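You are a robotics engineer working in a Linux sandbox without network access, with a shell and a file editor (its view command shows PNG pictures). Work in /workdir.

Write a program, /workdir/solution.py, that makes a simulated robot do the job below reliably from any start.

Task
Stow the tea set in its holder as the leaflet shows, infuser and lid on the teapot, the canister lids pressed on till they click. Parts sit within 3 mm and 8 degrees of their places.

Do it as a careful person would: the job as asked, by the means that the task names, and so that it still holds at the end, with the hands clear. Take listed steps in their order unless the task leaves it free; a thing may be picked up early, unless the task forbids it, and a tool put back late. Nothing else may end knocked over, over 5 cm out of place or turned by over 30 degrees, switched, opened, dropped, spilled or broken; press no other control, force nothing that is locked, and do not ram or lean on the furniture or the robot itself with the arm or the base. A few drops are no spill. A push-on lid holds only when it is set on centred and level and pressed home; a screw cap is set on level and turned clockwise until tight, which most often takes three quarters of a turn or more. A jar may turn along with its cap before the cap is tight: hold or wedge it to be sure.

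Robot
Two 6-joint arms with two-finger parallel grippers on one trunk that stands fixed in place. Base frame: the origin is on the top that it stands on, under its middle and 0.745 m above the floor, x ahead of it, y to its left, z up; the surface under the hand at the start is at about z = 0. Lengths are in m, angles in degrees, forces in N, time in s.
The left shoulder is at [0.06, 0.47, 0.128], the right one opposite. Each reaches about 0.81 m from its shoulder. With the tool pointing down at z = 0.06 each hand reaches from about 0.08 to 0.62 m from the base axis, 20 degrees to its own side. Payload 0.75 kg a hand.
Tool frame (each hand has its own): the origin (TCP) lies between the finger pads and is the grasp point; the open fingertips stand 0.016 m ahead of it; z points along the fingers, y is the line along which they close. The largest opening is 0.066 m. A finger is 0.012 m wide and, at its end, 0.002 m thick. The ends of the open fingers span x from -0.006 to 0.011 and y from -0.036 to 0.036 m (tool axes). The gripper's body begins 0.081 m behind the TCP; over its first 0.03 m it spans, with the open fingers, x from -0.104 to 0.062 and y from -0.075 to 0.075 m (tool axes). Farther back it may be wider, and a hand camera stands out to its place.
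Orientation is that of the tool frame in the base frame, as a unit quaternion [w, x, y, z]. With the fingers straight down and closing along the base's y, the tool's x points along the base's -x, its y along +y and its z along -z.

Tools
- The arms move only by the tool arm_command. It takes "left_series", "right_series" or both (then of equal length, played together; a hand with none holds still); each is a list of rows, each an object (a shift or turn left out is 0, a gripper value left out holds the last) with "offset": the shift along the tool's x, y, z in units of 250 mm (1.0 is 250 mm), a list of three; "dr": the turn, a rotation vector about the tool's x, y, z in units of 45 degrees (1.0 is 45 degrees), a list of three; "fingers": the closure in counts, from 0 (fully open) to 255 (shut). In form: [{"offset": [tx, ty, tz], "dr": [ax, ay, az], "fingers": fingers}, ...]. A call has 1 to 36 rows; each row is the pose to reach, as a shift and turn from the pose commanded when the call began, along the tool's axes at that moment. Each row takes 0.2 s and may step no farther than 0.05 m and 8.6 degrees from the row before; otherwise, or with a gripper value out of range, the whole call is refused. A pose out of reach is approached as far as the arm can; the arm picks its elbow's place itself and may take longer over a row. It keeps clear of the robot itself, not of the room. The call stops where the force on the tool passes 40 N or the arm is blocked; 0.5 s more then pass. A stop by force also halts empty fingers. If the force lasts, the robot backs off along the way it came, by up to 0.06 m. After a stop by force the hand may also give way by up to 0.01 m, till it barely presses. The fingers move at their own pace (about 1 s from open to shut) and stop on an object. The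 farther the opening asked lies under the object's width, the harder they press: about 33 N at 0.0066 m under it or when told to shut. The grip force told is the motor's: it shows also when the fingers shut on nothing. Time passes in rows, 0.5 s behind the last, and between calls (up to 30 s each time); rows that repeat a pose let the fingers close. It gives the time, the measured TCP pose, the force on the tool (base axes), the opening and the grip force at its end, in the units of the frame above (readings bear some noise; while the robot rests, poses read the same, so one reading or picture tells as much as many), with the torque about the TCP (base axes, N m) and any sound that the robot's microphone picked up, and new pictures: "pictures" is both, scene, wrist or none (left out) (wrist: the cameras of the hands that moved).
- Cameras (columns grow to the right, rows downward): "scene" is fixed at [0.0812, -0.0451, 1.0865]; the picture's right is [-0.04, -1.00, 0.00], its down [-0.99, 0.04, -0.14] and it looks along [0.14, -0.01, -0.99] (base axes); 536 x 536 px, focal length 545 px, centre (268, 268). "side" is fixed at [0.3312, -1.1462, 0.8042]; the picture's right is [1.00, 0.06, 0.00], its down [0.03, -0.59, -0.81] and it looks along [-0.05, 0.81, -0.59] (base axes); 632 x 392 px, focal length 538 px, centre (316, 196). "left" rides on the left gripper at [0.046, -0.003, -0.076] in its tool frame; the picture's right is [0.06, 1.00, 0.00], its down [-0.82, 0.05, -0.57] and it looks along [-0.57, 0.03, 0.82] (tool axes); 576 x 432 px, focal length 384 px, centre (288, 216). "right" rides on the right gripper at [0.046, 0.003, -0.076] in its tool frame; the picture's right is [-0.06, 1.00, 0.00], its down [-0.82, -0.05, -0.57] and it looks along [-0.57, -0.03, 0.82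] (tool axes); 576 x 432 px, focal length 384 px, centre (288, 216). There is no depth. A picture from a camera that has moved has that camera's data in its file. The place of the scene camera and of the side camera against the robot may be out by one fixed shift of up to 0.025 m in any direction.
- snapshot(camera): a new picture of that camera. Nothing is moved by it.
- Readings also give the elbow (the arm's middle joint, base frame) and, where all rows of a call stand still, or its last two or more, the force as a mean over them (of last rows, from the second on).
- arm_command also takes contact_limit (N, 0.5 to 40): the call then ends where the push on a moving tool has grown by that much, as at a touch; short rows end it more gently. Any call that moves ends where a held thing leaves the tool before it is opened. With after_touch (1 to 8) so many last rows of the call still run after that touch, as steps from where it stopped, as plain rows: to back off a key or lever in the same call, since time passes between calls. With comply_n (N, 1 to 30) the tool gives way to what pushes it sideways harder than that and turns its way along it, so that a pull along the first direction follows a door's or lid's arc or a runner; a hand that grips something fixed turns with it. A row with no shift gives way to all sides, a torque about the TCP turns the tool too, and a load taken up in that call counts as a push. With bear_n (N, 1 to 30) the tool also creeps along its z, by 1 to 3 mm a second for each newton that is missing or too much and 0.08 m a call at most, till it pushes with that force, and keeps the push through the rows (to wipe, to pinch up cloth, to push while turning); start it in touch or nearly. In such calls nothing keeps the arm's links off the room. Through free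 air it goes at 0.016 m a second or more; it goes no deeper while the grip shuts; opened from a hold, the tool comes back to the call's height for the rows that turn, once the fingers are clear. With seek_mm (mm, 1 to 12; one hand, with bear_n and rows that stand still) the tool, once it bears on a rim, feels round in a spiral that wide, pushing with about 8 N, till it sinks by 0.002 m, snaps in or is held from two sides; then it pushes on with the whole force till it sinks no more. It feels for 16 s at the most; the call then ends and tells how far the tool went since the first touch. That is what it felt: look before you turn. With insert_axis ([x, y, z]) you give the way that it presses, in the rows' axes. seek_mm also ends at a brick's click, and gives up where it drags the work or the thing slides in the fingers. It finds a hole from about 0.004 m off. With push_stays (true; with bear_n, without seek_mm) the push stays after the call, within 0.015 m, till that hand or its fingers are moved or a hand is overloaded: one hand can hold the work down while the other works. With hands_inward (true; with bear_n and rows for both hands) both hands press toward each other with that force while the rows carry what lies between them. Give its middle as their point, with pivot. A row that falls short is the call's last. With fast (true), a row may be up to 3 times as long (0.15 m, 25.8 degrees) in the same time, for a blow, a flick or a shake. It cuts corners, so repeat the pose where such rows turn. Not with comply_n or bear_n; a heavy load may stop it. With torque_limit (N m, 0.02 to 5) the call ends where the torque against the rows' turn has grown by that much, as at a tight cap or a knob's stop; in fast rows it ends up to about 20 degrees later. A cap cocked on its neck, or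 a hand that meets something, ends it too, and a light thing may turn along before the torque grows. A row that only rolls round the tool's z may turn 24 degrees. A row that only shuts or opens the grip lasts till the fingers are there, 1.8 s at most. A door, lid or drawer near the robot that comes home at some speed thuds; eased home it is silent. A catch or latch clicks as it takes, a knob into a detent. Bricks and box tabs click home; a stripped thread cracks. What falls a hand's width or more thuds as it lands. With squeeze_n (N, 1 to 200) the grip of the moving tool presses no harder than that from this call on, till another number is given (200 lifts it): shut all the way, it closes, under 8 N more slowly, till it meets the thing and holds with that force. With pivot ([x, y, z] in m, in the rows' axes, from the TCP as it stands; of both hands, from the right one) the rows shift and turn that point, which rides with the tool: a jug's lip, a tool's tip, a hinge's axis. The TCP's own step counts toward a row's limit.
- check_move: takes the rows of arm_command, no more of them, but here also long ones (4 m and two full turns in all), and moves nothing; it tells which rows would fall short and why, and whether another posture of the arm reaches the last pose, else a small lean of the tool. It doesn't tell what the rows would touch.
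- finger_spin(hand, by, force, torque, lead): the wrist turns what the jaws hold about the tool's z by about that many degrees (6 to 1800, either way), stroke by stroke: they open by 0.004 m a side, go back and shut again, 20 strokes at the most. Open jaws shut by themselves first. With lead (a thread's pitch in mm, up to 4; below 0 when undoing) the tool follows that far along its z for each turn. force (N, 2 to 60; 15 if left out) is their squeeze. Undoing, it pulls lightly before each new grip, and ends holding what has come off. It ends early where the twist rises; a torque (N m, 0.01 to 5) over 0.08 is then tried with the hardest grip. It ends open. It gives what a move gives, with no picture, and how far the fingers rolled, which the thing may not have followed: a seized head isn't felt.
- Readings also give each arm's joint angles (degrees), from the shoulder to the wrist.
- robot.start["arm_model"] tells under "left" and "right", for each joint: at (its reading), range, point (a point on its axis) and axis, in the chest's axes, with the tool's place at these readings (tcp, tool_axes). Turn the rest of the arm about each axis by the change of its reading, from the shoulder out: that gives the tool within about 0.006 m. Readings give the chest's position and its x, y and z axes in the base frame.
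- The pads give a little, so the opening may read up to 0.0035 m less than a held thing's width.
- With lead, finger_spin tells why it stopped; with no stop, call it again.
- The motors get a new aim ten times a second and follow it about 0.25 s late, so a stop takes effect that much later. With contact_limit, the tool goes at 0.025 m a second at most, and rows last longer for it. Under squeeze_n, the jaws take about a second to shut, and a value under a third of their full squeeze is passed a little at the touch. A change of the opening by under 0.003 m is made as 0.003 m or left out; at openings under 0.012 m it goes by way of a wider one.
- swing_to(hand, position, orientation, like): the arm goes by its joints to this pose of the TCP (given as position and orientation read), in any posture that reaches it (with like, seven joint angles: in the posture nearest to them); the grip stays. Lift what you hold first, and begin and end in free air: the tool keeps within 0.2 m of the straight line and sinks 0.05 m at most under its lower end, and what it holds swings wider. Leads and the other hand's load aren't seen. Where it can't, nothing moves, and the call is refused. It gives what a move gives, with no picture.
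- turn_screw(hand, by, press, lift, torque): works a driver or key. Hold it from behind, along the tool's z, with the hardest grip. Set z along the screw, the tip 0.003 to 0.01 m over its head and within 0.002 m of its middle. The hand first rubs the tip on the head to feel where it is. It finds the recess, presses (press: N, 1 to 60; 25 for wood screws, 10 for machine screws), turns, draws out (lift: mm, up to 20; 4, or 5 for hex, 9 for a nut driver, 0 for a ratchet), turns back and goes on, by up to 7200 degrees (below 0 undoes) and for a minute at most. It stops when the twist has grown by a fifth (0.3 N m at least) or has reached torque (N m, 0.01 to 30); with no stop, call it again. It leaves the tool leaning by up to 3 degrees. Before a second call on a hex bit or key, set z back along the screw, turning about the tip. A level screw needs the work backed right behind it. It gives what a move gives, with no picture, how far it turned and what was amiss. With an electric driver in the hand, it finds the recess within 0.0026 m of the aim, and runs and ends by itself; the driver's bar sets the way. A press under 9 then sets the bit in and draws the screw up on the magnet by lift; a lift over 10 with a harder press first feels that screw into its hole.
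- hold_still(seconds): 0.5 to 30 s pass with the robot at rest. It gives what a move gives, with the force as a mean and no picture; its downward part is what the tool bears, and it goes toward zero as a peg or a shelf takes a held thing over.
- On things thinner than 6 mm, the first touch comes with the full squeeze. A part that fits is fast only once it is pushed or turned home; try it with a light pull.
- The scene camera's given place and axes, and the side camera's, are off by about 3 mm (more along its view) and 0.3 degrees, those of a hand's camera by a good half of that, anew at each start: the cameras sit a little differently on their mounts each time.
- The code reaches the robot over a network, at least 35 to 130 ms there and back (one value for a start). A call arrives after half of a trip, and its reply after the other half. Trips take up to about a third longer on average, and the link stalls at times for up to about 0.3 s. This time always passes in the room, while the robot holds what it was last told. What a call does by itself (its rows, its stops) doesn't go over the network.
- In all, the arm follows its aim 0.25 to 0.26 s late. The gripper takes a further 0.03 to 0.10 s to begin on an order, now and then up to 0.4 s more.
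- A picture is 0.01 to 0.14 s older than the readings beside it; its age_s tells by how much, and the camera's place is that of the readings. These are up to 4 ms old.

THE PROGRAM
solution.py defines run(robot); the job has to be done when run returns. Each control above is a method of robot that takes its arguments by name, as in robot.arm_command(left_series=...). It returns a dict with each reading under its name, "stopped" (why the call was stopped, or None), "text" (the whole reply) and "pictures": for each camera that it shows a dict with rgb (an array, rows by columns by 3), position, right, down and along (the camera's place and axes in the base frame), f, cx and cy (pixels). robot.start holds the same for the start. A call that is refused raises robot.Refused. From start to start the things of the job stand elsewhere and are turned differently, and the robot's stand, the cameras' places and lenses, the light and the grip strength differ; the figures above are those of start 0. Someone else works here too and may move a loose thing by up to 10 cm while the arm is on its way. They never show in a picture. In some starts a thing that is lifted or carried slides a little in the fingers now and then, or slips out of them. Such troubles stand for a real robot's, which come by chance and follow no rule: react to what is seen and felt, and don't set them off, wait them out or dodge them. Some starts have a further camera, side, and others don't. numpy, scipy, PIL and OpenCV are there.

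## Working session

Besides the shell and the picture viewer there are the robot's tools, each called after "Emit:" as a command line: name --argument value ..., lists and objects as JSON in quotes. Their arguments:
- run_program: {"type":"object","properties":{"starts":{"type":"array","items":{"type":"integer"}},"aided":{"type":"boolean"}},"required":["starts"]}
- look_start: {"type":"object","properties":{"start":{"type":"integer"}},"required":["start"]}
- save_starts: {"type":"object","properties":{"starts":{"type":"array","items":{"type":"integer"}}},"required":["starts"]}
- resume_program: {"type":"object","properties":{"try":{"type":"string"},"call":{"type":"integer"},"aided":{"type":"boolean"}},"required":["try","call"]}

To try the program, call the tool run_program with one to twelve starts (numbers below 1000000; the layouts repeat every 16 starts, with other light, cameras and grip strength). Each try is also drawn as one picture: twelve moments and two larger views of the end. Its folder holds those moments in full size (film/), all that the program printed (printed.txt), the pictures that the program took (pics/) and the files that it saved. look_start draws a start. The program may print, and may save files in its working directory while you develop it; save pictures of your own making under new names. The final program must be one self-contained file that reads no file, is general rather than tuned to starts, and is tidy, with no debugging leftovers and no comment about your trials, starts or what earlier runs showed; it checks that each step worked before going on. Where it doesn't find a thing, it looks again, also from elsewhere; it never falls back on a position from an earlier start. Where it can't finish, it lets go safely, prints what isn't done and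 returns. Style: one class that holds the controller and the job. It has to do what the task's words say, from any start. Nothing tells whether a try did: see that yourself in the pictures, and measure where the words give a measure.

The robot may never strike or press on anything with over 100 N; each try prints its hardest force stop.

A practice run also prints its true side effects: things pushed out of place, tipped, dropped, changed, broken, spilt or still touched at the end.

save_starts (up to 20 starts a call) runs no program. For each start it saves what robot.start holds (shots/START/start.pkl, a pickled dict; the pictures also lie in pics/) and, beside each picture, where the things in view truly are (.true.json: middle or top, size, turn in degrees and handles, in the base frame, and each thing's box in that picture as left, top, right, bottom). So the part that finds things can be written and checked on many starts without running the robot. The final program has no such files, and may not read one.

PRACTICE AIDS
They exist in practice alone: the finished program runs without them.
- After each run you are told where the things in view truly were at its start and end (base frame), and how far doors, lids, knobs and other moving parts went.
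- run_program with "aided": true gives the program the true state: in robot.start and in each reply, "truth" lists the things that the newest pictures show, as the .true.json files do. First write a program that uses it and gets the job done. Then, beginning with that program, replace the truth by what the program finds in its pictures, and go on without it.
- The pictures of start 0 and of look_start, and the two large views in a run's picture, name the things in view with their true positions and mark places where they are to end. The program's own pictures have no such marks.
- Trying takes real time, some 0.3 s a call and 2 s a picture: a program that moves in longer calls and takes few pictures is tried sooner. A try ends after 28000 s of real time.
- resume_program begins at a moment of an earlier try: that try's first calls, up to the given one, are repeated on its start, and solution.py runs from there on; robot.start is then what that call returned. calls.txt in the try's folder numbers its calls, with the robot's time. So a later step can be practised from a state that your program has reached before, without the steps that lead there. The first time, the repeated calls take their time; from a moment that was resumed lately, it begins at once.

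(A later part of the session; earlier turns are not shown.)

```bash
cd /workdir; cat src/g_class.py
```

```text
# ------------------------------------------------------------------------------ controller, job

class Setback(Exception):
    """A step did not go as planned; the job looks again and goes on."""


class NoWay(Setback):
    """A move was not begun, as no clear way was found."""


class Lost(Setback):
    """A thing was not found anywhere."""


class TeaSetStower:
    """Drives the two arms and does the job."""

    def __init__(self, robot):
        self.robot = robot
        self.arms = {hand: Record(hand=hand, side=np.zeros(6), error=np.zeros(len(ERROR_SPREAD)), sights=[], rests=[],
                                  friction=FRICTION, bias=np.zeros(6), offset=np.zeros(6), droop=np.ones(6), in_step=False,
                                  held=None, hold=None, grip=None, parked=False) for hand in HANDS}
        self.things = []
        # Till they have been seen, the hands keep clear of where the holder, the leaflet and the wall may be.
        self.holder, self.leaflet, self.leaflet_half = standing(0.36, 0), standing(0.50, 0), 0.35
        self.table, self.left_wall = standing(0, 0), SHOULDER["left"][1] + 0.12
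        self.scene_error, self.calibrated = np.eye(4), False
        self.last_seen, self.doubts, self.clicked, self.fallen = {}, Counter(), set(), set()
        self.filling, self.tried, self.trouble, self.attempt = None, [], None, 0
        self.note(robot.start)
        for arm in self.arms.values():
            arm.aim = arm.read
            arm.mount = inv(arm.read) @ camera_pose(robot.start["pictures"][arm.hand])
            self.find_mount(arm, robot.start["pictures"][arm.hand])

    # ---------------------------------------------------------------------------------- moving

    def note(self, reply):
        for arm in self.arms.values():
            w, x, y, z = reply[f"{arm.hand}_orientation"]
            arm.read = frame(reply[f"{arm.hand}_position"], Rotation.from_quat([x, y, z, w]).as_matrix())
            arm.joints = inverse(arm.hand, arm.read)
            arm.width = reply[f"{arm.hand}_grip_width"]
        if any(sound in str(reply.get("heard")) for sound in ("snap", "click")):
            self.clicked.add(self.filling)

    @staticmethod
    def tool(arm):
        return true_tool(arm.hand, arm.joints, arm.error)

    def get_in_step(self, arm):
        """Makes the commanded pose known again, as it is not at the start or after a stop."""
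        x, y, z, w = Rotation.from_matrix(arm.read[:3, :3]).as_quat()
        aim = arm.read
        try:
            reply = self.robot.swing_to(hand=arm.hand, position=aim[:3, 3].tolist(), orientation=[w, x, y, z])
        except self.robot.Refused:
            return
        self.note(reply)
        arm.aim, arm.in_step = (arm.read, False) if reply["stopped"] else (aim, True)

    def play(self, arm, aims, opening=None, **options):
        """Commands the poses one after the other, in as many rows and calls as that takes."""
        poses = [arm.aim]
        for aim in aims:
            last = poses[-1]
            count = int(max(norm(aim[:3, 3] - last[:3, 3]) / 0.049, norm(vector_of(last[:3, :3].T @ aim[:3, :3])) / (8.5 * DEG))) + 1
            poses += [between(last, aim, (n + 1) / count) for n in range(count)]
        fingers = {}
        if opening is not None:
            fingers = {"fingers": int(np.clip(round(255 * (1 - opening / FULL_OPENING)), 0, 255))}
        for first in range(1, len(poses), 36):
            steps = [inv(arm.aim) @ pose for pose in poses[first:first + 36]]
            rows = [{"offset": (step[:3, 3] / 0.25).tolist(), "dr": (vector_of(step[:3, :3]) / (45 * DEG)).tolist(), **fingers}
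                    for step in steps]
            reply = self.robot.arm_command(**{f"{arm.hand}_series": rows}, **options)
            self.note(reply)
            arm.aim = poses[first:first + 36][-1]
            if reply["stopped"] or "out of reach" in reply["text"]:
                arm.aim, arm.in_step = arm.read, False
                gap = wall_gap(self.left_wall, arm.hand, arm.joints)
                if "upper arm" in str(reply["stopped"]) and gap < 0.04:
                    self.left_wall -= max(gap, 0) + 0.008
                raise Setback(f"the {arm.hand} arm was stopped: {reply['stopped'] or 'out of reach'}")
        return reply

    def drive(self, arm, path, afresh=False, opening=None):
        """Leads the joints along a path. Each aim runs ahead by the joint's friction and makes up for its sag.

        A short move goes on from the present aim, so that a joint that need not move stays as it is.
        """
        def lead(joints):
            return arm.side * arm.friction - arm.droop * sag(arm.hand, joints)

        shown = inverse(arm.hand, arm.aim) - arm.joints - lead(arm.joints)
        resting = np.all(abs(path - arm.joints) < 0.02 * DEG, 0)
        arm.offset = -arm.bias if afresh else arm.offset + np.where(resting, 1, TRUST) * (shown - arm.offset)
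        arm.side = np.where(resting, np.clip(arm.side, -SLACK, SLACK), arm.side)
        aims, last = [], arm.joints
        for joints in path:
            step = np.where(abs(joints - last) > 0.02 * DEG, joints - last, 0)
            arm.side, last = np.clip(arm.side + BRISKNESS * step / arm.friction, -1, 1), last + step
            aims.append(forward(arm.hand, joints + lead(joints) + arm.offset))
        moved = (abs(path[-1] - arm.joints) > 1.5 * DEG) & (abs(arm.side) == 1)
        arm.parked = False
        self.play(arm, aims + aims[-1:], opening)
        if afresh and arm.in_step and not arm.held:
            self.learn_friction(arm, moved)

    @staticmethod
    def learn_friction(arm, moved):
        """Fits each joint's friction, sag and bias to where it has come to rest so far."""
        arm.rests.append(np.c_[arm.joints - inverse(arm.hand, arm.aim), -arm.side * FRICTION, sag(arm.hand, arm.joints),
                               np.full(6, 0.1 * DEG)] * moved[:, None] / (0.15 * DEG))
        usual, weight = np.array([1, 1, 0]), np.diag([1 / 0.3 ** 2, 1 / 0.3 ** 2, 1])
        friction, arm.droop, bias = np.transpose([
            np.linalg.solve(rest[:, 1:].T @ rest[:, 1:] + weight, rest[:, 1:].T @ rest[:, 0] + weight @ usual)
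            for rest in np.swapaxes(arm.rests, 0, 1)])
        arm.friction, arm.bias = friction * FRICTION, bias * 0.1 * DEG

    def glide(self, arm, *poses, stride=0.02, opening=None):
        """A short move in straight lines."""
        ways = [straight(a, b, stride) for a, b in zip((self.tool(arm),) + poses, poses)]
        path = [true_joints(arm.hand, pose, arm.error) for way in ways for pose in way]
        if not in_range(path, FULL_RANGE) or wall_gap(self.left_wall, arm.hand, path[-1]) < -2 * MM:
            raise NoWay(f"the {arm.hand} arm cannot reach that far")
        self.drive(arm, path, opening=opening)

    def set_fingers(self, arm, opening):
        return self.play(arm, [arm.aim], opening)

    def room(self, *without):
        without += tuple(arm.held for arm in self.arms.values())
        posts = [posts_of(thing) for thing in self.things if thing not in without]
        return Record(posts=np.vstack([ROBOT_POSTS, URN + (0, self.table[1, 3], 0, 0)] + posts), holder=self.holder,
                      leaflet=self.leaflet, leaflet_half=self.leaflet_half, left_wall=self.left_wall)

    def travel(self, arm, goal, opening=None):
        """Takes the hand to a pose in free air by the lowest way that keeps clear of everything."""
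        for other in self.arms.values():
            if other is not arm and not other.parked and self.calibrated:
                self.park(other)
        if not arm.in_step:
            self.get_in_step(arm)
        room, start = self.room(), self.tool(arm)
        load = arm.held and np.vstack([carried(inv(start) @ raised(start, -drop) @ arm.grip, KINDS[arm.held.kind].shape.hull)
                                       for drop in (0, SLIDE_ROOM)])
        width = arm.width if opening is None else max(arm.width, opening)

        def room_at(pose):
            joints = true_joints(arm.hand, pose, arm.error)
            return hand_clearance(room, arm.hand, pose, joints, width, load) if in_range(joints, FULL_RANGE) else -1

        wanted = min(0.014, room_at(start) - MM, room_at(goal) - MM)
        lowest = min(start[2, 3], goal[2, 3])
        best = Record(room=-1)
        for lift, pull in itertools.product((0, 0.02, 0.04, 0.07, 0.1, 0.14, 0.19), (0, 0.05, -0.05, 0.11, None)):
            up, over = (lifted(arm, pose, max(lowest + lift - pose[2, 3], 0)) for pose in (start, goal))
            across = by_joints(arm.hand, up, over) if pull is None else swing(arm.hand, up, over, pull)
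            poses = straight(start, up) * int(up[2, 3] > start[2, 3]) + across + straight(over, goal) * int(over[2, 3] > goal[2, 3])
            least = np.inf
            for pose, previous in zip(poses, [start] + poses):
                for probe in (between(previous, pose, 0.5), pose):
                    spare = min(0.014 - wanted, 0.3 * min(apart(probe, start), apart(probe, goal)))
                    least = min(least, room_at(probe) - spare)
                if least <= best.room:
                    break
            if least > best.room:
                best = Record(room=least, poses=poses)
            if least >= wanted:
                break
        if best.room < max(min(wanted, 0) - 0.006, -0.03):
            raise NoWay(f"the {arm.hand} arm finds no clear way")
        self.drive(arm, [true_joints(arm.hand, pose, arm.error) for pose in best.poses], afresh=True, opening=opening)

    def park(self, arm):
        inward = -np.sign(SHOULDER[arm.hand][1]) * 6 * DEG
        arm.parked = True
        try:
            self.travel(arm, frame(SHOULDER[arm.hand] + about_z(inward) @ (0.33, 0, 0.16), pointing_down(inward)))
        except Setback:
            arm.parked = False
            raise
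        arm.parked = True

    # ---------------------------------------------------------------------------------- looking

    def look(self, arm):
        return self.view_of(arm, self.robot.snapshot(camera=arm.hand)["pictures"][arm.hand], self.tool(arm), arm.width)

    @staticmethod
    def view_of(arm, picture, tool, opening):
        """A picture of the hand's camera, with the fingers masked."""
        view = make_view(picture, tool @ arm.mount @ frame(rotation=rotation_of(arm.error[18:])))
        view.tool = tool
        for part in (FINGER_BLADE, FINGER_BASE):
            for points in on_fingers(part, opening):
                hide(view, carried(tool, points), 4)
        return view

    @staticmethod
    def hide_things(view, things):
        for thing in things:
            hide(view, carried(thing.pose, KINDS[thing.kind].shape.hull), 5)

    def hide_room(self, view):
        """Hides the leaflet with its pictures of the parts, and the robot's mast and feet."""
        across = np.linspace(LEAFLET_CORNERS[:2], LEAFLET_CORNERS[:1:-1], 15)
        hide(view, carried(self.leaflet, np.linspace(across[:, 0], across[:, 1], 15).reshape(-1, 3)), 4)
        for x, y, radius, top in ROBOT_POSTS:
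            hide(view, np.vstack([ring_edges(radius - 0.012, z, 12, (x, y))[0] for z in np.linspace(0, min(top, 0.2), 5)]), 0)

    def see_holder(self, view, spread=(2, 2, 1.2, 0.25, 0.25, 0.35), guess=None, reach=5):
        """The holder as it appears from here, or None. The things' own outlines are left out."""
        view = masked(view)
        self.hide_things(view, self.things)
        shape = holder_shape([thing.place for thing in self.placed_things()])
        fit = fit_edges(view, shape, self.holder if guess is None else guess, spread, view.tool[:3, 3], reach=reach)
        return fit if fit.support > 0.6 and fit.seen >= 20 else None

    def find_mount(self, arm, picture):
        """Places the camera against the fingers that it sees."""
        view = make_view(picture, arm.mount)
        fit = fit_edges(view, fingers_shape(arm.width), np.eye(4), (3, 3, 3, 0.2, 0.2, 0.2), arm.mount[:3, 3], reach=5)
        if fit.support > 0.6:
            arm.mount = inv(fit.pose) @ arm.mount
        return fit.support > 0.6

    def calibrate(self, arm):
        """Looks at the holder from several sides and fits the arm's errors to what it sees."""
        def misfit(error):
            rows = [error / ERROR_SPREAD]
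            for joints, camera in arm.sights:
                tool, seen = true_tool(arm.hand, joints, error), camera @ inv(arm.mount @ frame(rotation=rotation_of(error[18:])))
                rows += [(tool - seen)[:3, 3] / (0.6 * MM), vector_of(tool[:3, :3] @ seen[:3, :3].T) / (0.12 * DEG)]
            return np.concatenate(rows)

        side = np.sign(SHOULDER[arm.hand][1])
        stands = [(-0.05, 0.07, 0.19, 0, 5), (-0.03, 0.03, 0.15, 45, 15), (-0.06, 0.08, 0.15, -50, -8), (0, -0.02, 0.15, 0, 25),
                  (0.02, 0.09, 0.16, 25, -12), (-0.05, 0.02, 0.14, -35, 18), (-0.04, 0.09, 0.17, 70, 0), (0, 0.05, 0.2, -15, 10),
                  (-0.02, 0.1, 0.22, 0, 0), (-0.07, 0.05, 0.2, 20, 10)]
        for x, y, z, turn, lean in stands:
            target = carried(self.holder, (x, side * y, HOLDER_TOP))
            heading = np.arctan2(*(target - SHOULDER[arm.hand])[1::-1]) + side * turn * DEG
            goal = facing(arm, target, heading, lean * DEG, (z + 0.04) / np.cos((lean + 20) * DEG))
            joints = true_joints(arm.hand, goal, arm.error)
            if not in_range(joints) or hand_clearance(self.room(), arm.hand, goal, joints, FULL_OPENING) < 0.012:
                continue
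            self.travel(arm, goal)
            view = self.look(arm)
            spread = (17, 17, 6, 3, 3, 3) if not arm.sights else (6, 6, 4, 1.5, 1.5, 1.5)
            fit = self.see_holder(view, spread, reach=20)
            if fit and fit.seen > 110 and fit.support > 0.7:
                arm.sights.append((arm.joints, self.holder @ inv(fit.pose) @ view.pose))
                arm.error = least_squares(misfit, arm.error, x_scale=ERROR_SPREAD).x
            if len(arm.sights) >= 7:
                break
        if len(arm.sights) < 3:
            raise Setback(f"the {arm.hand} hand's camera does not make out the holder")

    def look_from_above(self):
        picture = self.robot.snapshot(camera="scene")["pictures"]["scene"]
        return make_view(picture, self.scene_error @ camera_pose(picture))

    def get_bearings(self):
        """Finds the holder and the leaflet from above, then calibrates both arms on the holder."""
        self.withdraw()
        view = self.look_from_above()
        fit = find_holder(view)
        if fit.support < 0.45:
            raise Setback("the scene camera does not show the holder")
        leaflet = find_leaflet(view, fit.pose)
        self.holder = laid_flat(fit.pose)
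        if leaflet is not None:
            self.leaflet, self.leaflet_half = laid_flat(leaflet), LEAFLET_HALF
        for arm in self.arms.values():
            arm.sights = []
            self.calibrate(arm)
            self.park(arm)
        shift = np.mean([arm.error[12:14] for arm in self.arms.values()], 0)
        for arm in self.arms.values():
            arm.error[12:14] -= shift
        self.holder[:2, 3] -= shift
        self.leaflet[:2, 3] -= shift
        self.scene_error = frame((self.holder - fit.pose)[:3, 3]) @ self.scene_error
        self.follow_holder()
        self.calibrated = True

    def find_wall(self):
        arm = self.face(np.array([0.45, 0.62, 0]), DEG * np.arange(15, 70, 15), (10, 20, 0), 0.33)
        view = self.look(arm)
        end = find_table_end(view)
        self.trace("wall", view, end)
        if end is None:
            raise Setback("the table's left end does not show")
        self.table, self.left_wall = standing(0, end - TABLE_HALF), end + 0.01

    def follow_holder(self):
        """Looks from above whether the holder has been moved, and if so takes over its new place."""
        view, filled = self.look_from_above(), [thing.place for thing in self.placed_things()]
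        old = fit_edges(view, holder_shape(filled), self.holder, (1.5, 1.5, 1, 0.1, 0.1, 0.5))
        new = find_holder(view, filled)
        self.trace("above", old.support, new.support, unlike(new.pose, self.holder))
        if new.support > old.support + 0.15 and unlike(laid_flat(new.pose), self.holder, 0.005, 2 * DEG) > 1:
            for thing in self.placed_things():
                thing.pose = laid_flat(new.pose) @ inv(self.holder) @ thing.pose
            self.holder = laid_flat(new.pose)
            raise Setback("the holder has been moved")

    def lookouts(self, cells, height):
        """The poses at this height that the arms can take with ease, and the cells that show from each."""
        room, found = self.room(), []
        for arm in self.arms.values():
            view = self.view_of(arm, self.robot.start["pictures"][arm.hand], np.eye(4), FULL_OPENING)
            mount = view.pose
            for bearing, reach, turn, lean in itertools.product(
                    DEG * np.arange(-120, 121, 15), (0.15, 0.24, 0.33, 0.42, 0.5), DEG * np.array([0, 60, -60]), (-22, -8)):
                pose = frame(SHOULDER[arm.hand] + about_z(bearing) @ (reach, 0, height - SHOULDER[arm.hand][2]),
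                             pointing_down(bearing + turn, lean * DEG))
                if pose[0, 3] > -0.05 and abs(pose[1, 3] - self.table[1, 3]) < 0.6 and self.effort(arm, room, [pose], FULL_OPENING) < 2:
                    view.pose = pose @ mount
                    found.append(Record(arm=arm, pose=pose, shown=in_full_view(view, cells)))
        return found

    def sweep(self, height, focus=None):
        """Gives pictures from above till they cover the table, first round the focus if there is one."""
        cells = carried(self.table, TABLE_CELLS)
        cells = cells[clearance(self.room(*self.things), cells + 0.045 * UP) > 0.01]
        worth = np.ones(len(cells)) if focus is None else np.exp(-norm(cells - focus * (1, 1, 0), axis=1) / 0.06)
        lookouts = self.lookouts(cells, height)

        def gain(lookout):
            arm = lookout.arm
            way = norm(inverse(arm.hand, lookout.pose) - arm.joints)
            return worth[lookout.shown].sum() / (1.5 + way + 2 * arm.parked)

        while lookouts := [lookout for lookout in lookouts if np.count_nonzero(worth[lookout.shown]) > 2]:
            best = max(lookouts, key=gain)
            lookouts = [lookout for lookout in lookouts if lookout is not best]
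            try:
                self.travel(best.arm, best.pose, FULL_OPENING)
            except NoWay:
                continue
            view = self.look(best.arm)
            yield view
            worth[in_full_view(view, cells)] = 0

    def on_table(self, spot):
        """Whether a thing can stand on the table there."""
        x, y, _ = spot - self.table[:3, 3]
        return x > -0.06 and y > -0.63 and clearance(self.room(*self.things), spot[None] * (1, 1, 0))[0] > 0.005

    def loose_things(self, kind=None):
        return [thing for thing in self.things if not thing.place and kind in (None, thing.kind)]

    def placed_things(self):
        return [thing for thing in self.things if thing.place]

    def forget(self, thing, fallen=False):
        self.last_seen[thing.kind] = middle_of(thing.kind, thing.pose)
        self.things.remove(thing)
        if fallen:
            self.fallen.add(thing.kind)

    def take_stock(self, view):
        """Brings the list of loose things up to date with what the picture shows of the table."""
        view = masked(view)
        self.hide_room(view)
        self.hide_things(view, itertools.filterfalse(stands_on_table, self.things))
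        hide(view, carried(self.holder, HOLDER_CORNERS), 2)
        spotted = [thing for thing in spot_things(view) if self.on_table(thing.pose[:3, 3])]
        for thing in list(filter(stands_on_table, self.things)):
            twin = next((new for new in spotted if apart(new.pose, thing.pose) < 0.022), None)
            if twin:
                spotted.remove(twin)
                clearer, moved = twin.evidence > thing.evidence, apart(twin.pose, thing.pose) > 0.008
                if (clearer or moved) if twin.kind == thing.kind else (
                        clearer and (twin.kind in self.missing() or thing.kind in self.surplus())):
                    thing.kind, thing.pose, thing.evidence = twin.kind, twin.pose, twin.evidence
            elif in_full_view(view, thing.pose[None, :3, 3])[0] and share_in_sight(view, thing) == 1:
                if fit_edges(view, KINDS[thing.kind].shape, thing.pose, (3, 3, 2, 1, 1, 3), restarts=3).support < 0.35:
                    self.forget(thing)
        for thing in spotted:
            thing.doubtful = thing.kind in self.fallen
        self.things += spotted
        self.trace("stock", view, spotted)

    def without_known(self, view):
        """A copy of the view in which the room, the holder's edges and the things that are beyond doubt are hidden."""
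        view, fit = masked(view), self.see_holder(view, (4, 4, 3, 1, 1, 1), reach=7)
        self.hide_room(view)
        self.hide_things(view, [thing for thing in self.things
                                if thing.place or not (thing.doubtful or thing.kind in self.surplus())])
        hide_holder_edges(view, fit.pose if fit else self.holder)
        return view

    def strays(self, view, kind):
        """Gives what in this picture may be a fallen part of this kind, the likeliest first."""
        view = self.without_known(view)
        spots = (spot for spot in strange_spots(view, self.holder) if spot[2] > 0 or self.on_table(spot))
        fits = [fit_stray(view, kind, spot)[-1] for spot in itertools.islice(spots, 3)]
        self.trace("strays", view, kind, fits)
        for fit in sorted(fits, key=evidence, reverse=True):
            if evidence(fit) > 13 and fit.support > 0.52:
                yield Record(kind=kind, pose=fit.pose, place=None, evidence=evidence(fit), doubtful=True)

    def face(self, target, headings, leans, distance):
        """Takes a hand to where its camera looks at the target along one of the headings. Gives that arm."""
        room = self.room()
        options = [Record(arm=arm, pose=facing(arm, target, heading, lean * DEG, distance), effort=number + 4 * arm.parked)
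                   for arm, heading, (number, lean) in itertools.product(self.arms.values(), headings, enumerate(leans))]
        for option in options:
            option.effort += self.effort(option.arm, room, [option.pose], FULL_OPENING)
        best = min(options, key=lambda option: option.effort)
        if not np.isfinite(best.effort):
            raise NoWay("no hand can look from there")
        self.tried.append((best.arm, best.pose))
        self.travel(best.arm, best.pose, FULL_OPENING)
        return best.arm

    def examine(self, thing):
        """Looks at a doubtful thing from two sides and takes over the pose that fits both pictures best, or forgets it."""
        middle, headings, views = middle_of(thing.kind, thing.pose), DEG * np.arange(0, 360, 30), []
        with suppress(NoWay):
            while len(views) < 2:
                arm = self.face(middle, headings, (22, 14, 6, -4, -14), 0.21 if thing.kind == "tongs" else 0.17)
                views.append(self.without_known(self.look(arm)))
                headings = headings[np.cos(headings - heading_of(self.tool(arm))) < 0.6]
        spot = np.r_[middle[:2], HOLDER_TOP * over_holder(self.holder, middle)]
        readings = [[fit_tumbled(view, thing.kind, pose, (2.5, 2.5, 2.5, 3, 3, 3), restarts=4) for view in views]
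                    for pose in [thing.pose] + [fit.pose for view in views for fit in fit_stray(view, thing.kind, spot)]]
        best = max(readings, key=lambda fits: sum(evidence(fit, chance=0.45) for fit in fits))
        self.trace("examined", thing, views, readings, best)
        self.things.remove(thing)
        if (sum(map(evidence, best)) > 35 and np.mean([fit.support for fit in best]) > 0.6
                and any(colour_fits(view, KINDS[thing.kind], fit.pose) for view, fit in zip(views, best))):
            thing.pose, thing.doubtful = between(best[0].pose, best[-1].pose, 0.5), False
            if tilt_of(thing.pose) < 8 * DEG and thing.pose[2, 3] < 0.006:
                thing.pose = laid_flat(thing.pose)
            self.things = [other for other in self.things if other.place or norm(
                middle_of(other.kind, other.pose) - middle_of(thing.kind, thing.pose)) > 0.02] + [thing]

    def missing(self):
        return Counter(spot.kind for spot in PLACES.values()) - Counter(thing.kind for thing in self.things)

    def surplus(self):
        return Counter(thing.kind for thing in self.things) - Counter(spot.kind for spot in PLACES.values())

    def survey(self):
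        for view in self.sweep(0.23):
            self.take_stock(view)
            if not self.missing():
                break
```

```bash
cd /workdir; cat src/h_handling.py
```

```text
    # --------------------------------------------------------------------------------- planning

    def effort(self, arm, room, poses, opening):
        """How awkward the worst of the poses is for the arm; infinite where it cannot take one.

        The work is done at the first pose, which should differ from those tried before. The last one is to
        look from, with the fingers wide open.
        """
        postures = [true_joints(arm.hand, pose, arm.error) for pose in poses]
        if not all(map(in_range, postures)):
            return np.inf
        openings = [opening] * (len(poses) - 1) + [FULL_OPENING]
        gap = min(hand_clearance(room, arm.hand, *each) for each in zip(poses, postures, openings))
        if gap < 1.5 * MM:
            return np.inf
        _, _, elbow, forearm, pitch, roll = postures[0] / DEG
        elbow = min(elbow, min(joints[2] for joints in postures) / DEG + 10)
        strain = np.array([max(0.014 - gap, 0) / 0.004, roll / 100, forearm / 50,
                           max(55 - elbow, 0) / 18, max(40 - pitch, 0) / 12])
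        return strain @ strain + sum(4 * np.exp(-unlike(poses[0], pose) ** 2) for other, pose in self.tried if other is arm)

    def beneath(self, pose):
        """The placed things that a thing with this pose rests on."""
        return [thing for thing in self.placed_things() if apart(thing.pose, pose) < 0.012]

    def plan(self, thing, start, goal, depth, holds):
        """The easiest grip with which one hand takes the thing from the start to the goal."""
        def efforts(pose, room, height, opening):
            slants = [slant_of(pose @ grip) for grip in grips]
            return np.array([(slant / 20) ** 2 + self.effort(arm, room, stations(kind, pose, grip, height), opening)
                             if slant < MOST_SLANT else np.inf for grip, slant in zip(grips, slants)])

        kind = KINDS[thing.kind]
        rooms = [self.room(thing, *self.beneath(pose)) for pose in (start, goal)]
        best = Record(effort=np.inf)
        for hold in holds:
            effort = 3 * (hold is not holds[0])
            for (lean, least_slant), arm in itertools.product(leans_for(hold, start, goal), self.arms.values()):
                if effort + (least_slant / 20) ** 2 >= best.effort:
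                    break
                grips = [grip_on(hold, turn * DEG, lean * DEG) for turn in hold.turns or range(0, 360, 15)]
                taking = effort + efforts(start, rooms[0], 0.03, wide(hold))
                if taking.min() >= best.effort:
                    continue
                leaving = efforts(goal, rooms[1], depth + HOVER, loose(hold))
                first, last = (np.argmin(taking + leaving),) * 2 if hold.turns else (taking.argmin(), leaving.argmin())
                if taking[first] + leaving[last] < best.effort:
                    best = Record(effort=taking[first] + leaving[last], arm=arm, hold=hold, grip=grips[first],
                                  goal=goal @ grips[last] @ inv(grips[first]), aside=False)
        return best

    def free_spots(self, thing, *near):
        """Spots on the table with room all round for the thing, first those near one of the given points."""
        kind, room = KINDS[thing.kind], self.room(thing)
        spots = np.array([(x, y, 0) for x in np.arange(0.1, 0.5, 0.015) for y in np.arange(-0.42, 0.43, 0.015)])
        gaps = clearance(room, spots + 0.005 * UP) - norm(kind.shape.hull[:, :2], axis=1).max()
        cost = norm(spots[:, None] - near, axis=2).min(1) / 0.1 + (np.maximum(0.04 - gaps, 0) / 0.015) ** 2
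        cost[gaps < 0.008] = np.inf
        while np.isfinite(cost.min()):
            spot = spots[cost.argmin()]
            cost[norm(spots - spot, axis=1) < 0.05] = np.inf
            yield spot

    def route(self, thing, name):
        """The plan that takes the thing to its place, or first to a spot from which that is easier.

        A fallen thing that cannot be stood up in one move is let go so near to upright that it stands up by itself,
        or else laid down another way round. The tongs are let go a little higher, as the hand is then on its side.
        """
        def goals(tilt):
            height = 0.027 * (name == "tongs" and tilt == 30)
            for spot in self.free_spots(thing, *BEFORE_ARM.values()) if fallen else self.free_spots(thing, BETWEEN_ARMS):
                yield from (resting(thing.kind, spot + height * UP, rotation) for rotation in tipped(thing.kind, tilt, 60))

        def onward(goal, tilt):
            if tilt == LYING:
                return min(60, *(self.plan(thing, goal, upright, 0, holds).effort for upright in itertools.islice(goals(0), 3)))
            return 0 if fallen else self.plan(thing, goal, seat, depth, holds[:1]).effort

        seat, depth, holds = self.seat_of(name), PLACES[name].depth, KINDS[thing.kind].holds
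        fallen, detour = tilt_of(thing.pose) > 20 * DEG, 4
        best = Record(effort=np.inf) if fallen else self.plan(thing, thing.pose, seat, depth, holds[:1])
        for tilt in [tilt for tilt in (0, 15, 30, 60) if stands_up(thing.kind, tilt)] + [LYING] if fallen else [0]:
            for number, goal in zip(range(36), goals(tilt)):
                if best.effort < 2 * detour + fallen * number * (1 + (tilt == LYING)):
                    break
                plan = self.plan(thing, thing.pose, goal, 0, holds)
                if plan.effort + detour < best.effort:
                    plan.effort, plan.aside = plan.effort + detour + onward(goal, tilt), True
                    best = min(best, plan, key=lambda plan: plan.effort)
            if np.isfinite(best.effort):
                return best
        thing.doubtful = True
        raise Setback(f"no hand can take the {thing.kind} to its place")

    def seat_of(self, name):
        spot = PLACES[name]
        return (self.thing_at(spot.on).pose if spot.on else self.holder) @ spot.pose

    def thing_at(self, name):
        return next((thing for thing in self.things if thing.place == name), None)

    # --------------------------------------------------------------------------------- handling

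    def fit_thing(self, view, thing, guess, spread, pivot=None):
        """Fits a thing to the picture, leaving out what nearer things hide."""
        kind, view, eye = KINDS[thing.kind], masked(view), view.pose[:3, 3]
        distance = norm(middle_of(thing.kind, guess) - eye)
        self.hide_things(view, [other for other in self.things
                                if other is not thing and norm(middle_of(other.kind, other.pose) - eye) < distance])
        fit = fit_edges(view, kind.shape, guess, (*spread[:5], 0) if kind.round else spread, pivot, reach=5, restarts=12)
        self.trace("thing", view, kind.shape, fit, guess)
        fit.support *= fit.seen >= 25
        return fit

    def see_thing(self, view, thing, *spreads):
        """The thing's pose as it appears from here, within the first of the spreads that gives a fit, or None."""
        fits = (self.fit_thing(view, thing, thing.pose, spread) for spread in spreads)
        return next((fit.pose for fit in fits if fit.support > 0.42), None)

    def see_again(self, arm, thing, leeway):
        """Looks at a loose thing and takes over its pose; where it has gone, it is forgotten."""
        view, kind = self.look(arm), KINDS[thing.kind]
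        on_table = stands_on_table(thing)
        tilt = 0.4 if on_table else leeway
        pose = self.see_thing(view, thing, (leeway, leeway, leeway / (3 if on_table else 1), tilt, tilt, leeway))
        if pose is not None and thing.kind == "pitcher" and leeway > 3 and tilt_of(pose) < 20 * DEG:
            pose = fit_any_turn(view, thing.kind, pose, (1, 1, 0.5, 0.2, 0.2)).pose
        if pose is None or on_table and not colour_fits(view, kind, pose):
            self.forget(thing)
            self.take_stock(view)
            raise Setback(f"the {thing.kind} is not where it was")
        change, thing.pose = inv(thing.pose) @ pose, pose
        if norm(vector_of(change[:3, :3])) > 15 * DEG:
            raise Setback(f"the {thing.kind} is turned otherwise than it seemed")
        return view

    def pick(self, thing, plan):
        """Looks at the thing from close by, grips it and lifts it."""
        kind, arm, hold, grip = KINDS[thing.kind], plan.arm, plan.hold, plan.grip
        self.tried.append((arm, thing.pose @ grip))
        self.travel(arm, thing.pose @ look_at(kind, grip), FULL_OPENING)
        self.see_again(arm, thing, 6)
        above = backed_off(kind, grip, 0.012)
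        self.set_fingers(arm, wide(hold))
        self.glide(arm, thing.pose @ above)
        self.see_again(arm, thing, 2)
        self.steer(arm, PAD, carried(thing.pose @ above, PAD), thing.pose @ above, (2, 1))
        for stage in (between(above, grip, min(0.019 / norm((grip - above)[:3, 3]), 0.8)), grip):
            self.glide(arm, thing.pose @ stage, stride=0.012)
            if (inv(thing.pose @ stage) @ self.tool(arm))[2, 3] < -0.006:
                self.glide(arm, thing.pose @ look_at(kind, grip))
                raise Setback(f"the fingers met something on their way to the {thing.kind}")
        self.set_fingers(arm, 0)
        self.trace("gripped", arm, thing, grip)
        if abs(arm.width - hold.width) > 0.0065:
            self.set_fingers(arm, wide(hold))
            self.glide(arm, thing.pose @ look_at(kind, grip))
            raise Setback(f"the fingers missed the {thing.kind}")
        arm.held, arm.hold, arm.grip = thing, hold, inv(self.tool(arm)) @ thing.pose
        arm.grip[1, 3] -= carried(arm.grip @ hold.axes, hold.tip * UP)[1]
        self.glide(arm, lifted(arm, self.tool(arm), 0.025 if stands_on_table(thing) else 0.045))
        self.see_held(arm, self.look(arm))

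    def turns_for(self, arm, joints, points, targets, gauges):
        """The turns of the given joints that take points of the tool to their targets, as measured along the gauges."""
        turns = DEG * np.eye(6)[joints]
        here, *beside = (carried(true_tool(arm.hand, arm.joints + turn, arm.error), points) for turn in (0, *turns))
        effect = ((beside - here) @ gauges).reshape(len(turns), -1).T
        degrees = np.linalg.lstsq(effect, ((targets - here) @ gauges).ravel(), rcond=0.01)[0]
        return (np.clip(degrees, -8, 8) * (abs(degrees) > 0.08)) @ turns

    def steer(self, arm, points, targets, axes, tolerances):
        """Turns the wrist till points of the tool are on their targets; the other joints are too coarse for that.

        The tolerances (mm) hold along the x and y of the axes.
        """
        points, targets = np.atleast_2d(points, targets)
        gauges = axes[:3, :2] / tolerances / MM
        for round_ in range(9):
            miss = targets - carried(self.tool(arm), points)
            self.trace("steer", arm, points, targets)
            if abs(miss @ gauges).max() < 1 + round_ / 5:
                return
            if norm(miss.mean(0)) > 4.5 * MM or arm.joints[4] < 20 * DEG:
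                self.glide(arm, frame(miss.mean(0)) @ self.tool(arm))
            else:
                self.drive(arm, [arm.joints + 0.7 * self.turns_for(arm, [3, 4, 5][:1 + len(points)], points, targets, gauges)])

    def lower(self, arm, point, *targets):
        """Takes a point of the tool to the targets within the arm's upright plane, so that it stays abreast."""
        tool, across = self.tool(arm), about_z(arm.joints[0])[:, 1]
        shifts = [target - carried(tool, point) for target in targets]
        self.glide(arm, *[frame(shift - across * (shift @ across)) @ tool for shift in shifts], stride=0.006)

    def see_held(self, arm, view):
        """Measures how the thing sits in the fingers, where it may have slid or swung. Tells whether it could."""
        thing, pad = arm.held, carried(view.tool, PAD)
        best = self.fit_thing(view, thing, view.tool @ arm.grip, (2, 2, 2, 3, 3, 2), pad)
        if thing.kind == "tongs":
            # Their height and slope hardly show from here, and are left as they were unless that fits worse.
            unmoved = self.fit_thing(view, thing, view.tool @ arm.grip, (0.5, 2, 0.1, 0.5, 0.1, 2), pad)
            best = unmoved if unmoved.support > best.support - 0.12 else best
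        if best.support < 0.66:
            twists = [np.r_[0, 0, 0, angle * DEG * view.tool[:3, 1]] for angle in (0, 10, -10, 20, -20, 32, -32, 45, -45)]
            twists += [np.r_[0, 0, -slide * MM, 0, 0, 0] for slide in (8, 15, 22)]
            fits = [self.fit_thing(view, thing, twisted(view.tool @ arm.grip, twist, pad), (4, 4, 5, 5, 5, 4), pad)
                    for twist in twists]
            best = max([best] + [fit for fit in fits if fit.support > best.support + 0.12], key=lambda fit: fit.support)
        if best.support > 0.45:
            thing.pose, arm.grip = best.pose, inv(view.tool) @ best.pose
        return best.support > 0.45

    def see_seat(self, view, seat, here):
        """The seat as it appears in this picture; where too little of the holder shows, as it did before (`here`)."""
        fit = self.see_holder(view, guess=here @ inv(seat) @ self.holder)
        self.trace("holder", view, fit, seat)
        if fit is None:
            self.follow_holder()
        return fit.pose @ inv(self.holder) @ seat if fit else here

    def sight(self, arm, seat, here):
        """Measures the held thing again, and gives the seat as this arm sees it."""
        view = self.look(arm)
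        if not self.see_held(arm, view):
            raise Setback(f"the {arm.held.kind} does not sit in the fingers as it did")
        return here if arm.held.kind == "tongs" else self.see_seat(view, seat, here)

    def rehearse(self, plan):
        """Sights the tongs' trench with the empty hand, as the shut fingers hide it."""
        self.travel(plan.arm, raised(plan.goal @ HEEL_FIRST, HOVER + 0.012) @ plan.grip, FULL_OPENING)
        return self.see_seat(self.look(plan.arm), plan.goal, plan.goal)

    def draw_up(self, arm, here):
        """Draws the tongs along by the wrist, till their dipped heel is against the end of the trench."""
        ends = carried(here @ frame((-0.002, 0, 0)), TONGS_ENDS)
        turns = self.turns_for(arm, [3, 4, 5], carried(arm.grip, TONGS_ENDS), ends, here[:3, :2])
        self.drive(arm, [arm.joints + share * turns for share in (0.25, 0.5, 0.75, 1)])
        self.trace("laid", arm, here)

    def insert(self, arm, seat, here, depth):
        """Lines the held thing up over its seat and lowers it in. Gives the seat as this arm sees it."""
        def height():
            return (inv(here) @ self.tool(arm) @ arm.grip)[2, 3]

        def over(level):
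            return raised(here @ entry, level)

        def sink(*levels):
            self.lower(arm, arm.grip[:3, 3], *[over(level)[:3, 3] for level in levels])
            self.trace("lowered", arm, over(0), levels[-1])
            return height()

        tongs = arm.held.kind == "tongs"
        entry = HEEL_FIRST if tongs else np.eye(4)
        self.tried.append((arm, seat @ inv(arm.grip)))
        self.travel(arm, over(depth + HOVER) @ inv(arm.grip))
        for _ in range(4):
            here = self.sight(arm, seat, here)
            tool = raised(here, 0.003) @ inv(arm.grip)
            joints = true_joints(arm.hand, tool, arm.error)
            if hand_clearance(self.room(*self.beneath(seat)), arm.hand, tool, joints, loose(arm.hold)) < -1.5 * MM:
                raise Setback(f"the {arm.held.kind} has slid too far in the fingers")
            self.glide(arm, over(depth + 0.011) @ inv(arm.grip), stride=0.008)
            here = self.sight(arm, seat, here)
            sink(depth + 0.005)
            brink = over(depth + 0.005)
            if tongs:
                self.steer(arm, carried(arm.grip, TONGS_ENDS), carried(brink, TONGS_ENDS), here, (1, 0.4))
                sink(0.001)
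                self.draw_up(arm, here)
                self.lower(arm, arm.grip[:3, 3], here[:3, 3] - 0.003 * UP)
                self.trace("lowered", arm, here, -0.003)
            else:
                self.steer(arm, arm.grip[:3, 3], brink[:3, 3], about_z(arm.joints[0]), (0.6, 0.4))
                if sink(depth - 0.005) < depth - 0.002 or sink(depth - 0.008) < depth - 0.002:
                    sink(-0.002)
            if height() < 0.0035:
                return here
            self.glide(arm, raised(self.tool(arm), over(depth + HOVER)[2, 3] - here[2, 3] - height()))
        raise Setback(f"the {arm.held.kind} does not go into its place")

    def press(self, arm, point, target, depths):
        """Bears down by steps till the click is heard, then takes the load off."""
        for depth in depths:
            if self.filling not in self.clicked:
                self.lower(arm, point, target - depth * MM * UP)
                self.trace("pressed", arm, depth)
        self.drive(arm, [arm.joints], afresh=True)

    def release(self, arm):
        thing, kind, grip = arm.held, KINDS[arm.held.kind], inv(arm.grip)
        thing.pose, arm.held = self.tool(arm) @ arm.grip, None
        self.set_fingers(arm, loose(arm.hold))
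        self.glide(arm, thing.pose @ backed_off(kind, grip, 0.008), stride=0.012)
        self.glide(arm, thing.pose @ look_at(kind, grip))
        self.set_fingers(arm, FULL_OPENING)

    def set_down(self, arm, spot):
        """Sets the held thing on the table. One that is not upright settles as it will, and has to be found again."""
        thing = arm.held
        self.tried.append((arm, spot @ inv(arm.grip)))
        self.travel(arm, raised(spot, HOVER) @ inv(arm.grip))
        self.see_held(arm, self.look(arm))
        self.glide(arm, raised(spot, 0.007) @ inv(arm.grip), stride=0.008)
        self.lower(arm, arm.grip[:3, 3], spot[:3, 3] - 0.002 * UP)
        self.release(arm)
        if tilt_of(spot) > 5 * DEG:
            return self.forget(thing, fallen=True)
        thing.pose = laid_flat(thing.pose)
        self.see_again(arm, thing, 3)

    def is_seated(self, arm, thing, name):
        """Looks at a thing in its place and tells whether it sits right.

        One that has been put in anew and still looks a little off is judged more mildly, as is a lid that clicked.
        """
        view, seat = self.look(arm), self.seat_of(name)
        fit = self.see_holder(view)
        self.trace("holder", view, fit, seat)
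        spread = (2, 2, 2.5, 2.5, 2.5, 3)
        if name == "tongs":
            # From the front a slope looks like a turn, for which their trench has no room.
            thing.pose, spread = fit.pose @ inv(self.holder) @ seat if fit else seat, (2, 1, 2.5, 1, 2.5, 0.3)
        pose = self.see_thing(view, thing, spread, (5, 5, 5, 9, 9, 6))
        if pose is None:
            self.follow_holder()
            self.forget(thing, fallen=True)
            return False
        thing.pose = self.holder @ inv(fit.pose) @ pose if fit else pose
        miss = inv(seat) @ thing.pose
        self.trace("seated", name, miss)
        turn = 0 if KINDS[thing.kind].round else abs(yaw_of(miss))
        slope = abs(miss[2, 0]) if name == "tongs" else 0
        fault = max(norm(miss[:2, 3]) / 0.0028, miss[2, 3] / 0.0024, tilt_of(miss) / (4 * DEG), turn / (5 * DEG), slope / (1.3 * DEG))
        if fault > (2 if name in self.clicked else 1 + 0.25 * self.doubts[name]):
            self.doubts[name] += 1
            return False
        thing.pose = laid_flat(thing.pose, seat[2, 3])
        return True

    def press_with_fingertips(self, arm, lid):
        """Presses on the middle of a lid with the shut fingers, and goes back to where it looked from."""
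        back, top = self.tool(arm), carried(lid, CANISTER_LID.height * UP)
        self.set_fingers(arm, 0)
        self.glide(arm, frame(top + 0.008 * UP - carried(back, FINGERTIP)) @ back)
        self.steer(arm, FINGERTIP, top + 0.008 * UP, lid, (1.5, 1.5))
        self.press(arm, FINGERTIP, top, (3, 6, 9, 12, 15))
        self.glide(arm, back)
        self.set_fingers(arm, FULL_OPENING)

    def put(self, arm, name, seat, here):
        """Puts the held thing in its place; a canister's lid is pressed on."""
        thing, self.filling = arm.held, name
        snaps = KINDS[thing.kind].shape is CANISTER_LID
        here = self.insert(arm, seat, here, PLACES[name].depth)
        if snaps:
            self.press(arm, arm.grip[:3, 3], here[:3, 3], (4, 6, 8, 10, 12))
        self.release(arm)
        if snaps and name not in self.clicked:
            self.press_with_fingertips(arm, here)
        if name == "tongs":
            arm = self.face(middle_of(name, seat), yaw_of(self.holder) + DEG * np.array([0, 8, -8]), (30, 25, 35), 0.15)
        if not self.is_seated(arm, thing, name) or snaps and name not in self.clicked:
            raise Setback(f"the {name} does not sit right")
        thing.place, thing.lookout = name, (arm, inv(self.holder) @ self.tool(arm))

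    def review(self, thing):
        """Looks once more at a placed thing, which a later move may have touched."""
        arm, pose = thing.lookout
        self.travel(arm, self.holder @ pose, FULL_OPENING)
        if not self.is_seated(arm, thing, thing.place):
            thing.place = None
```

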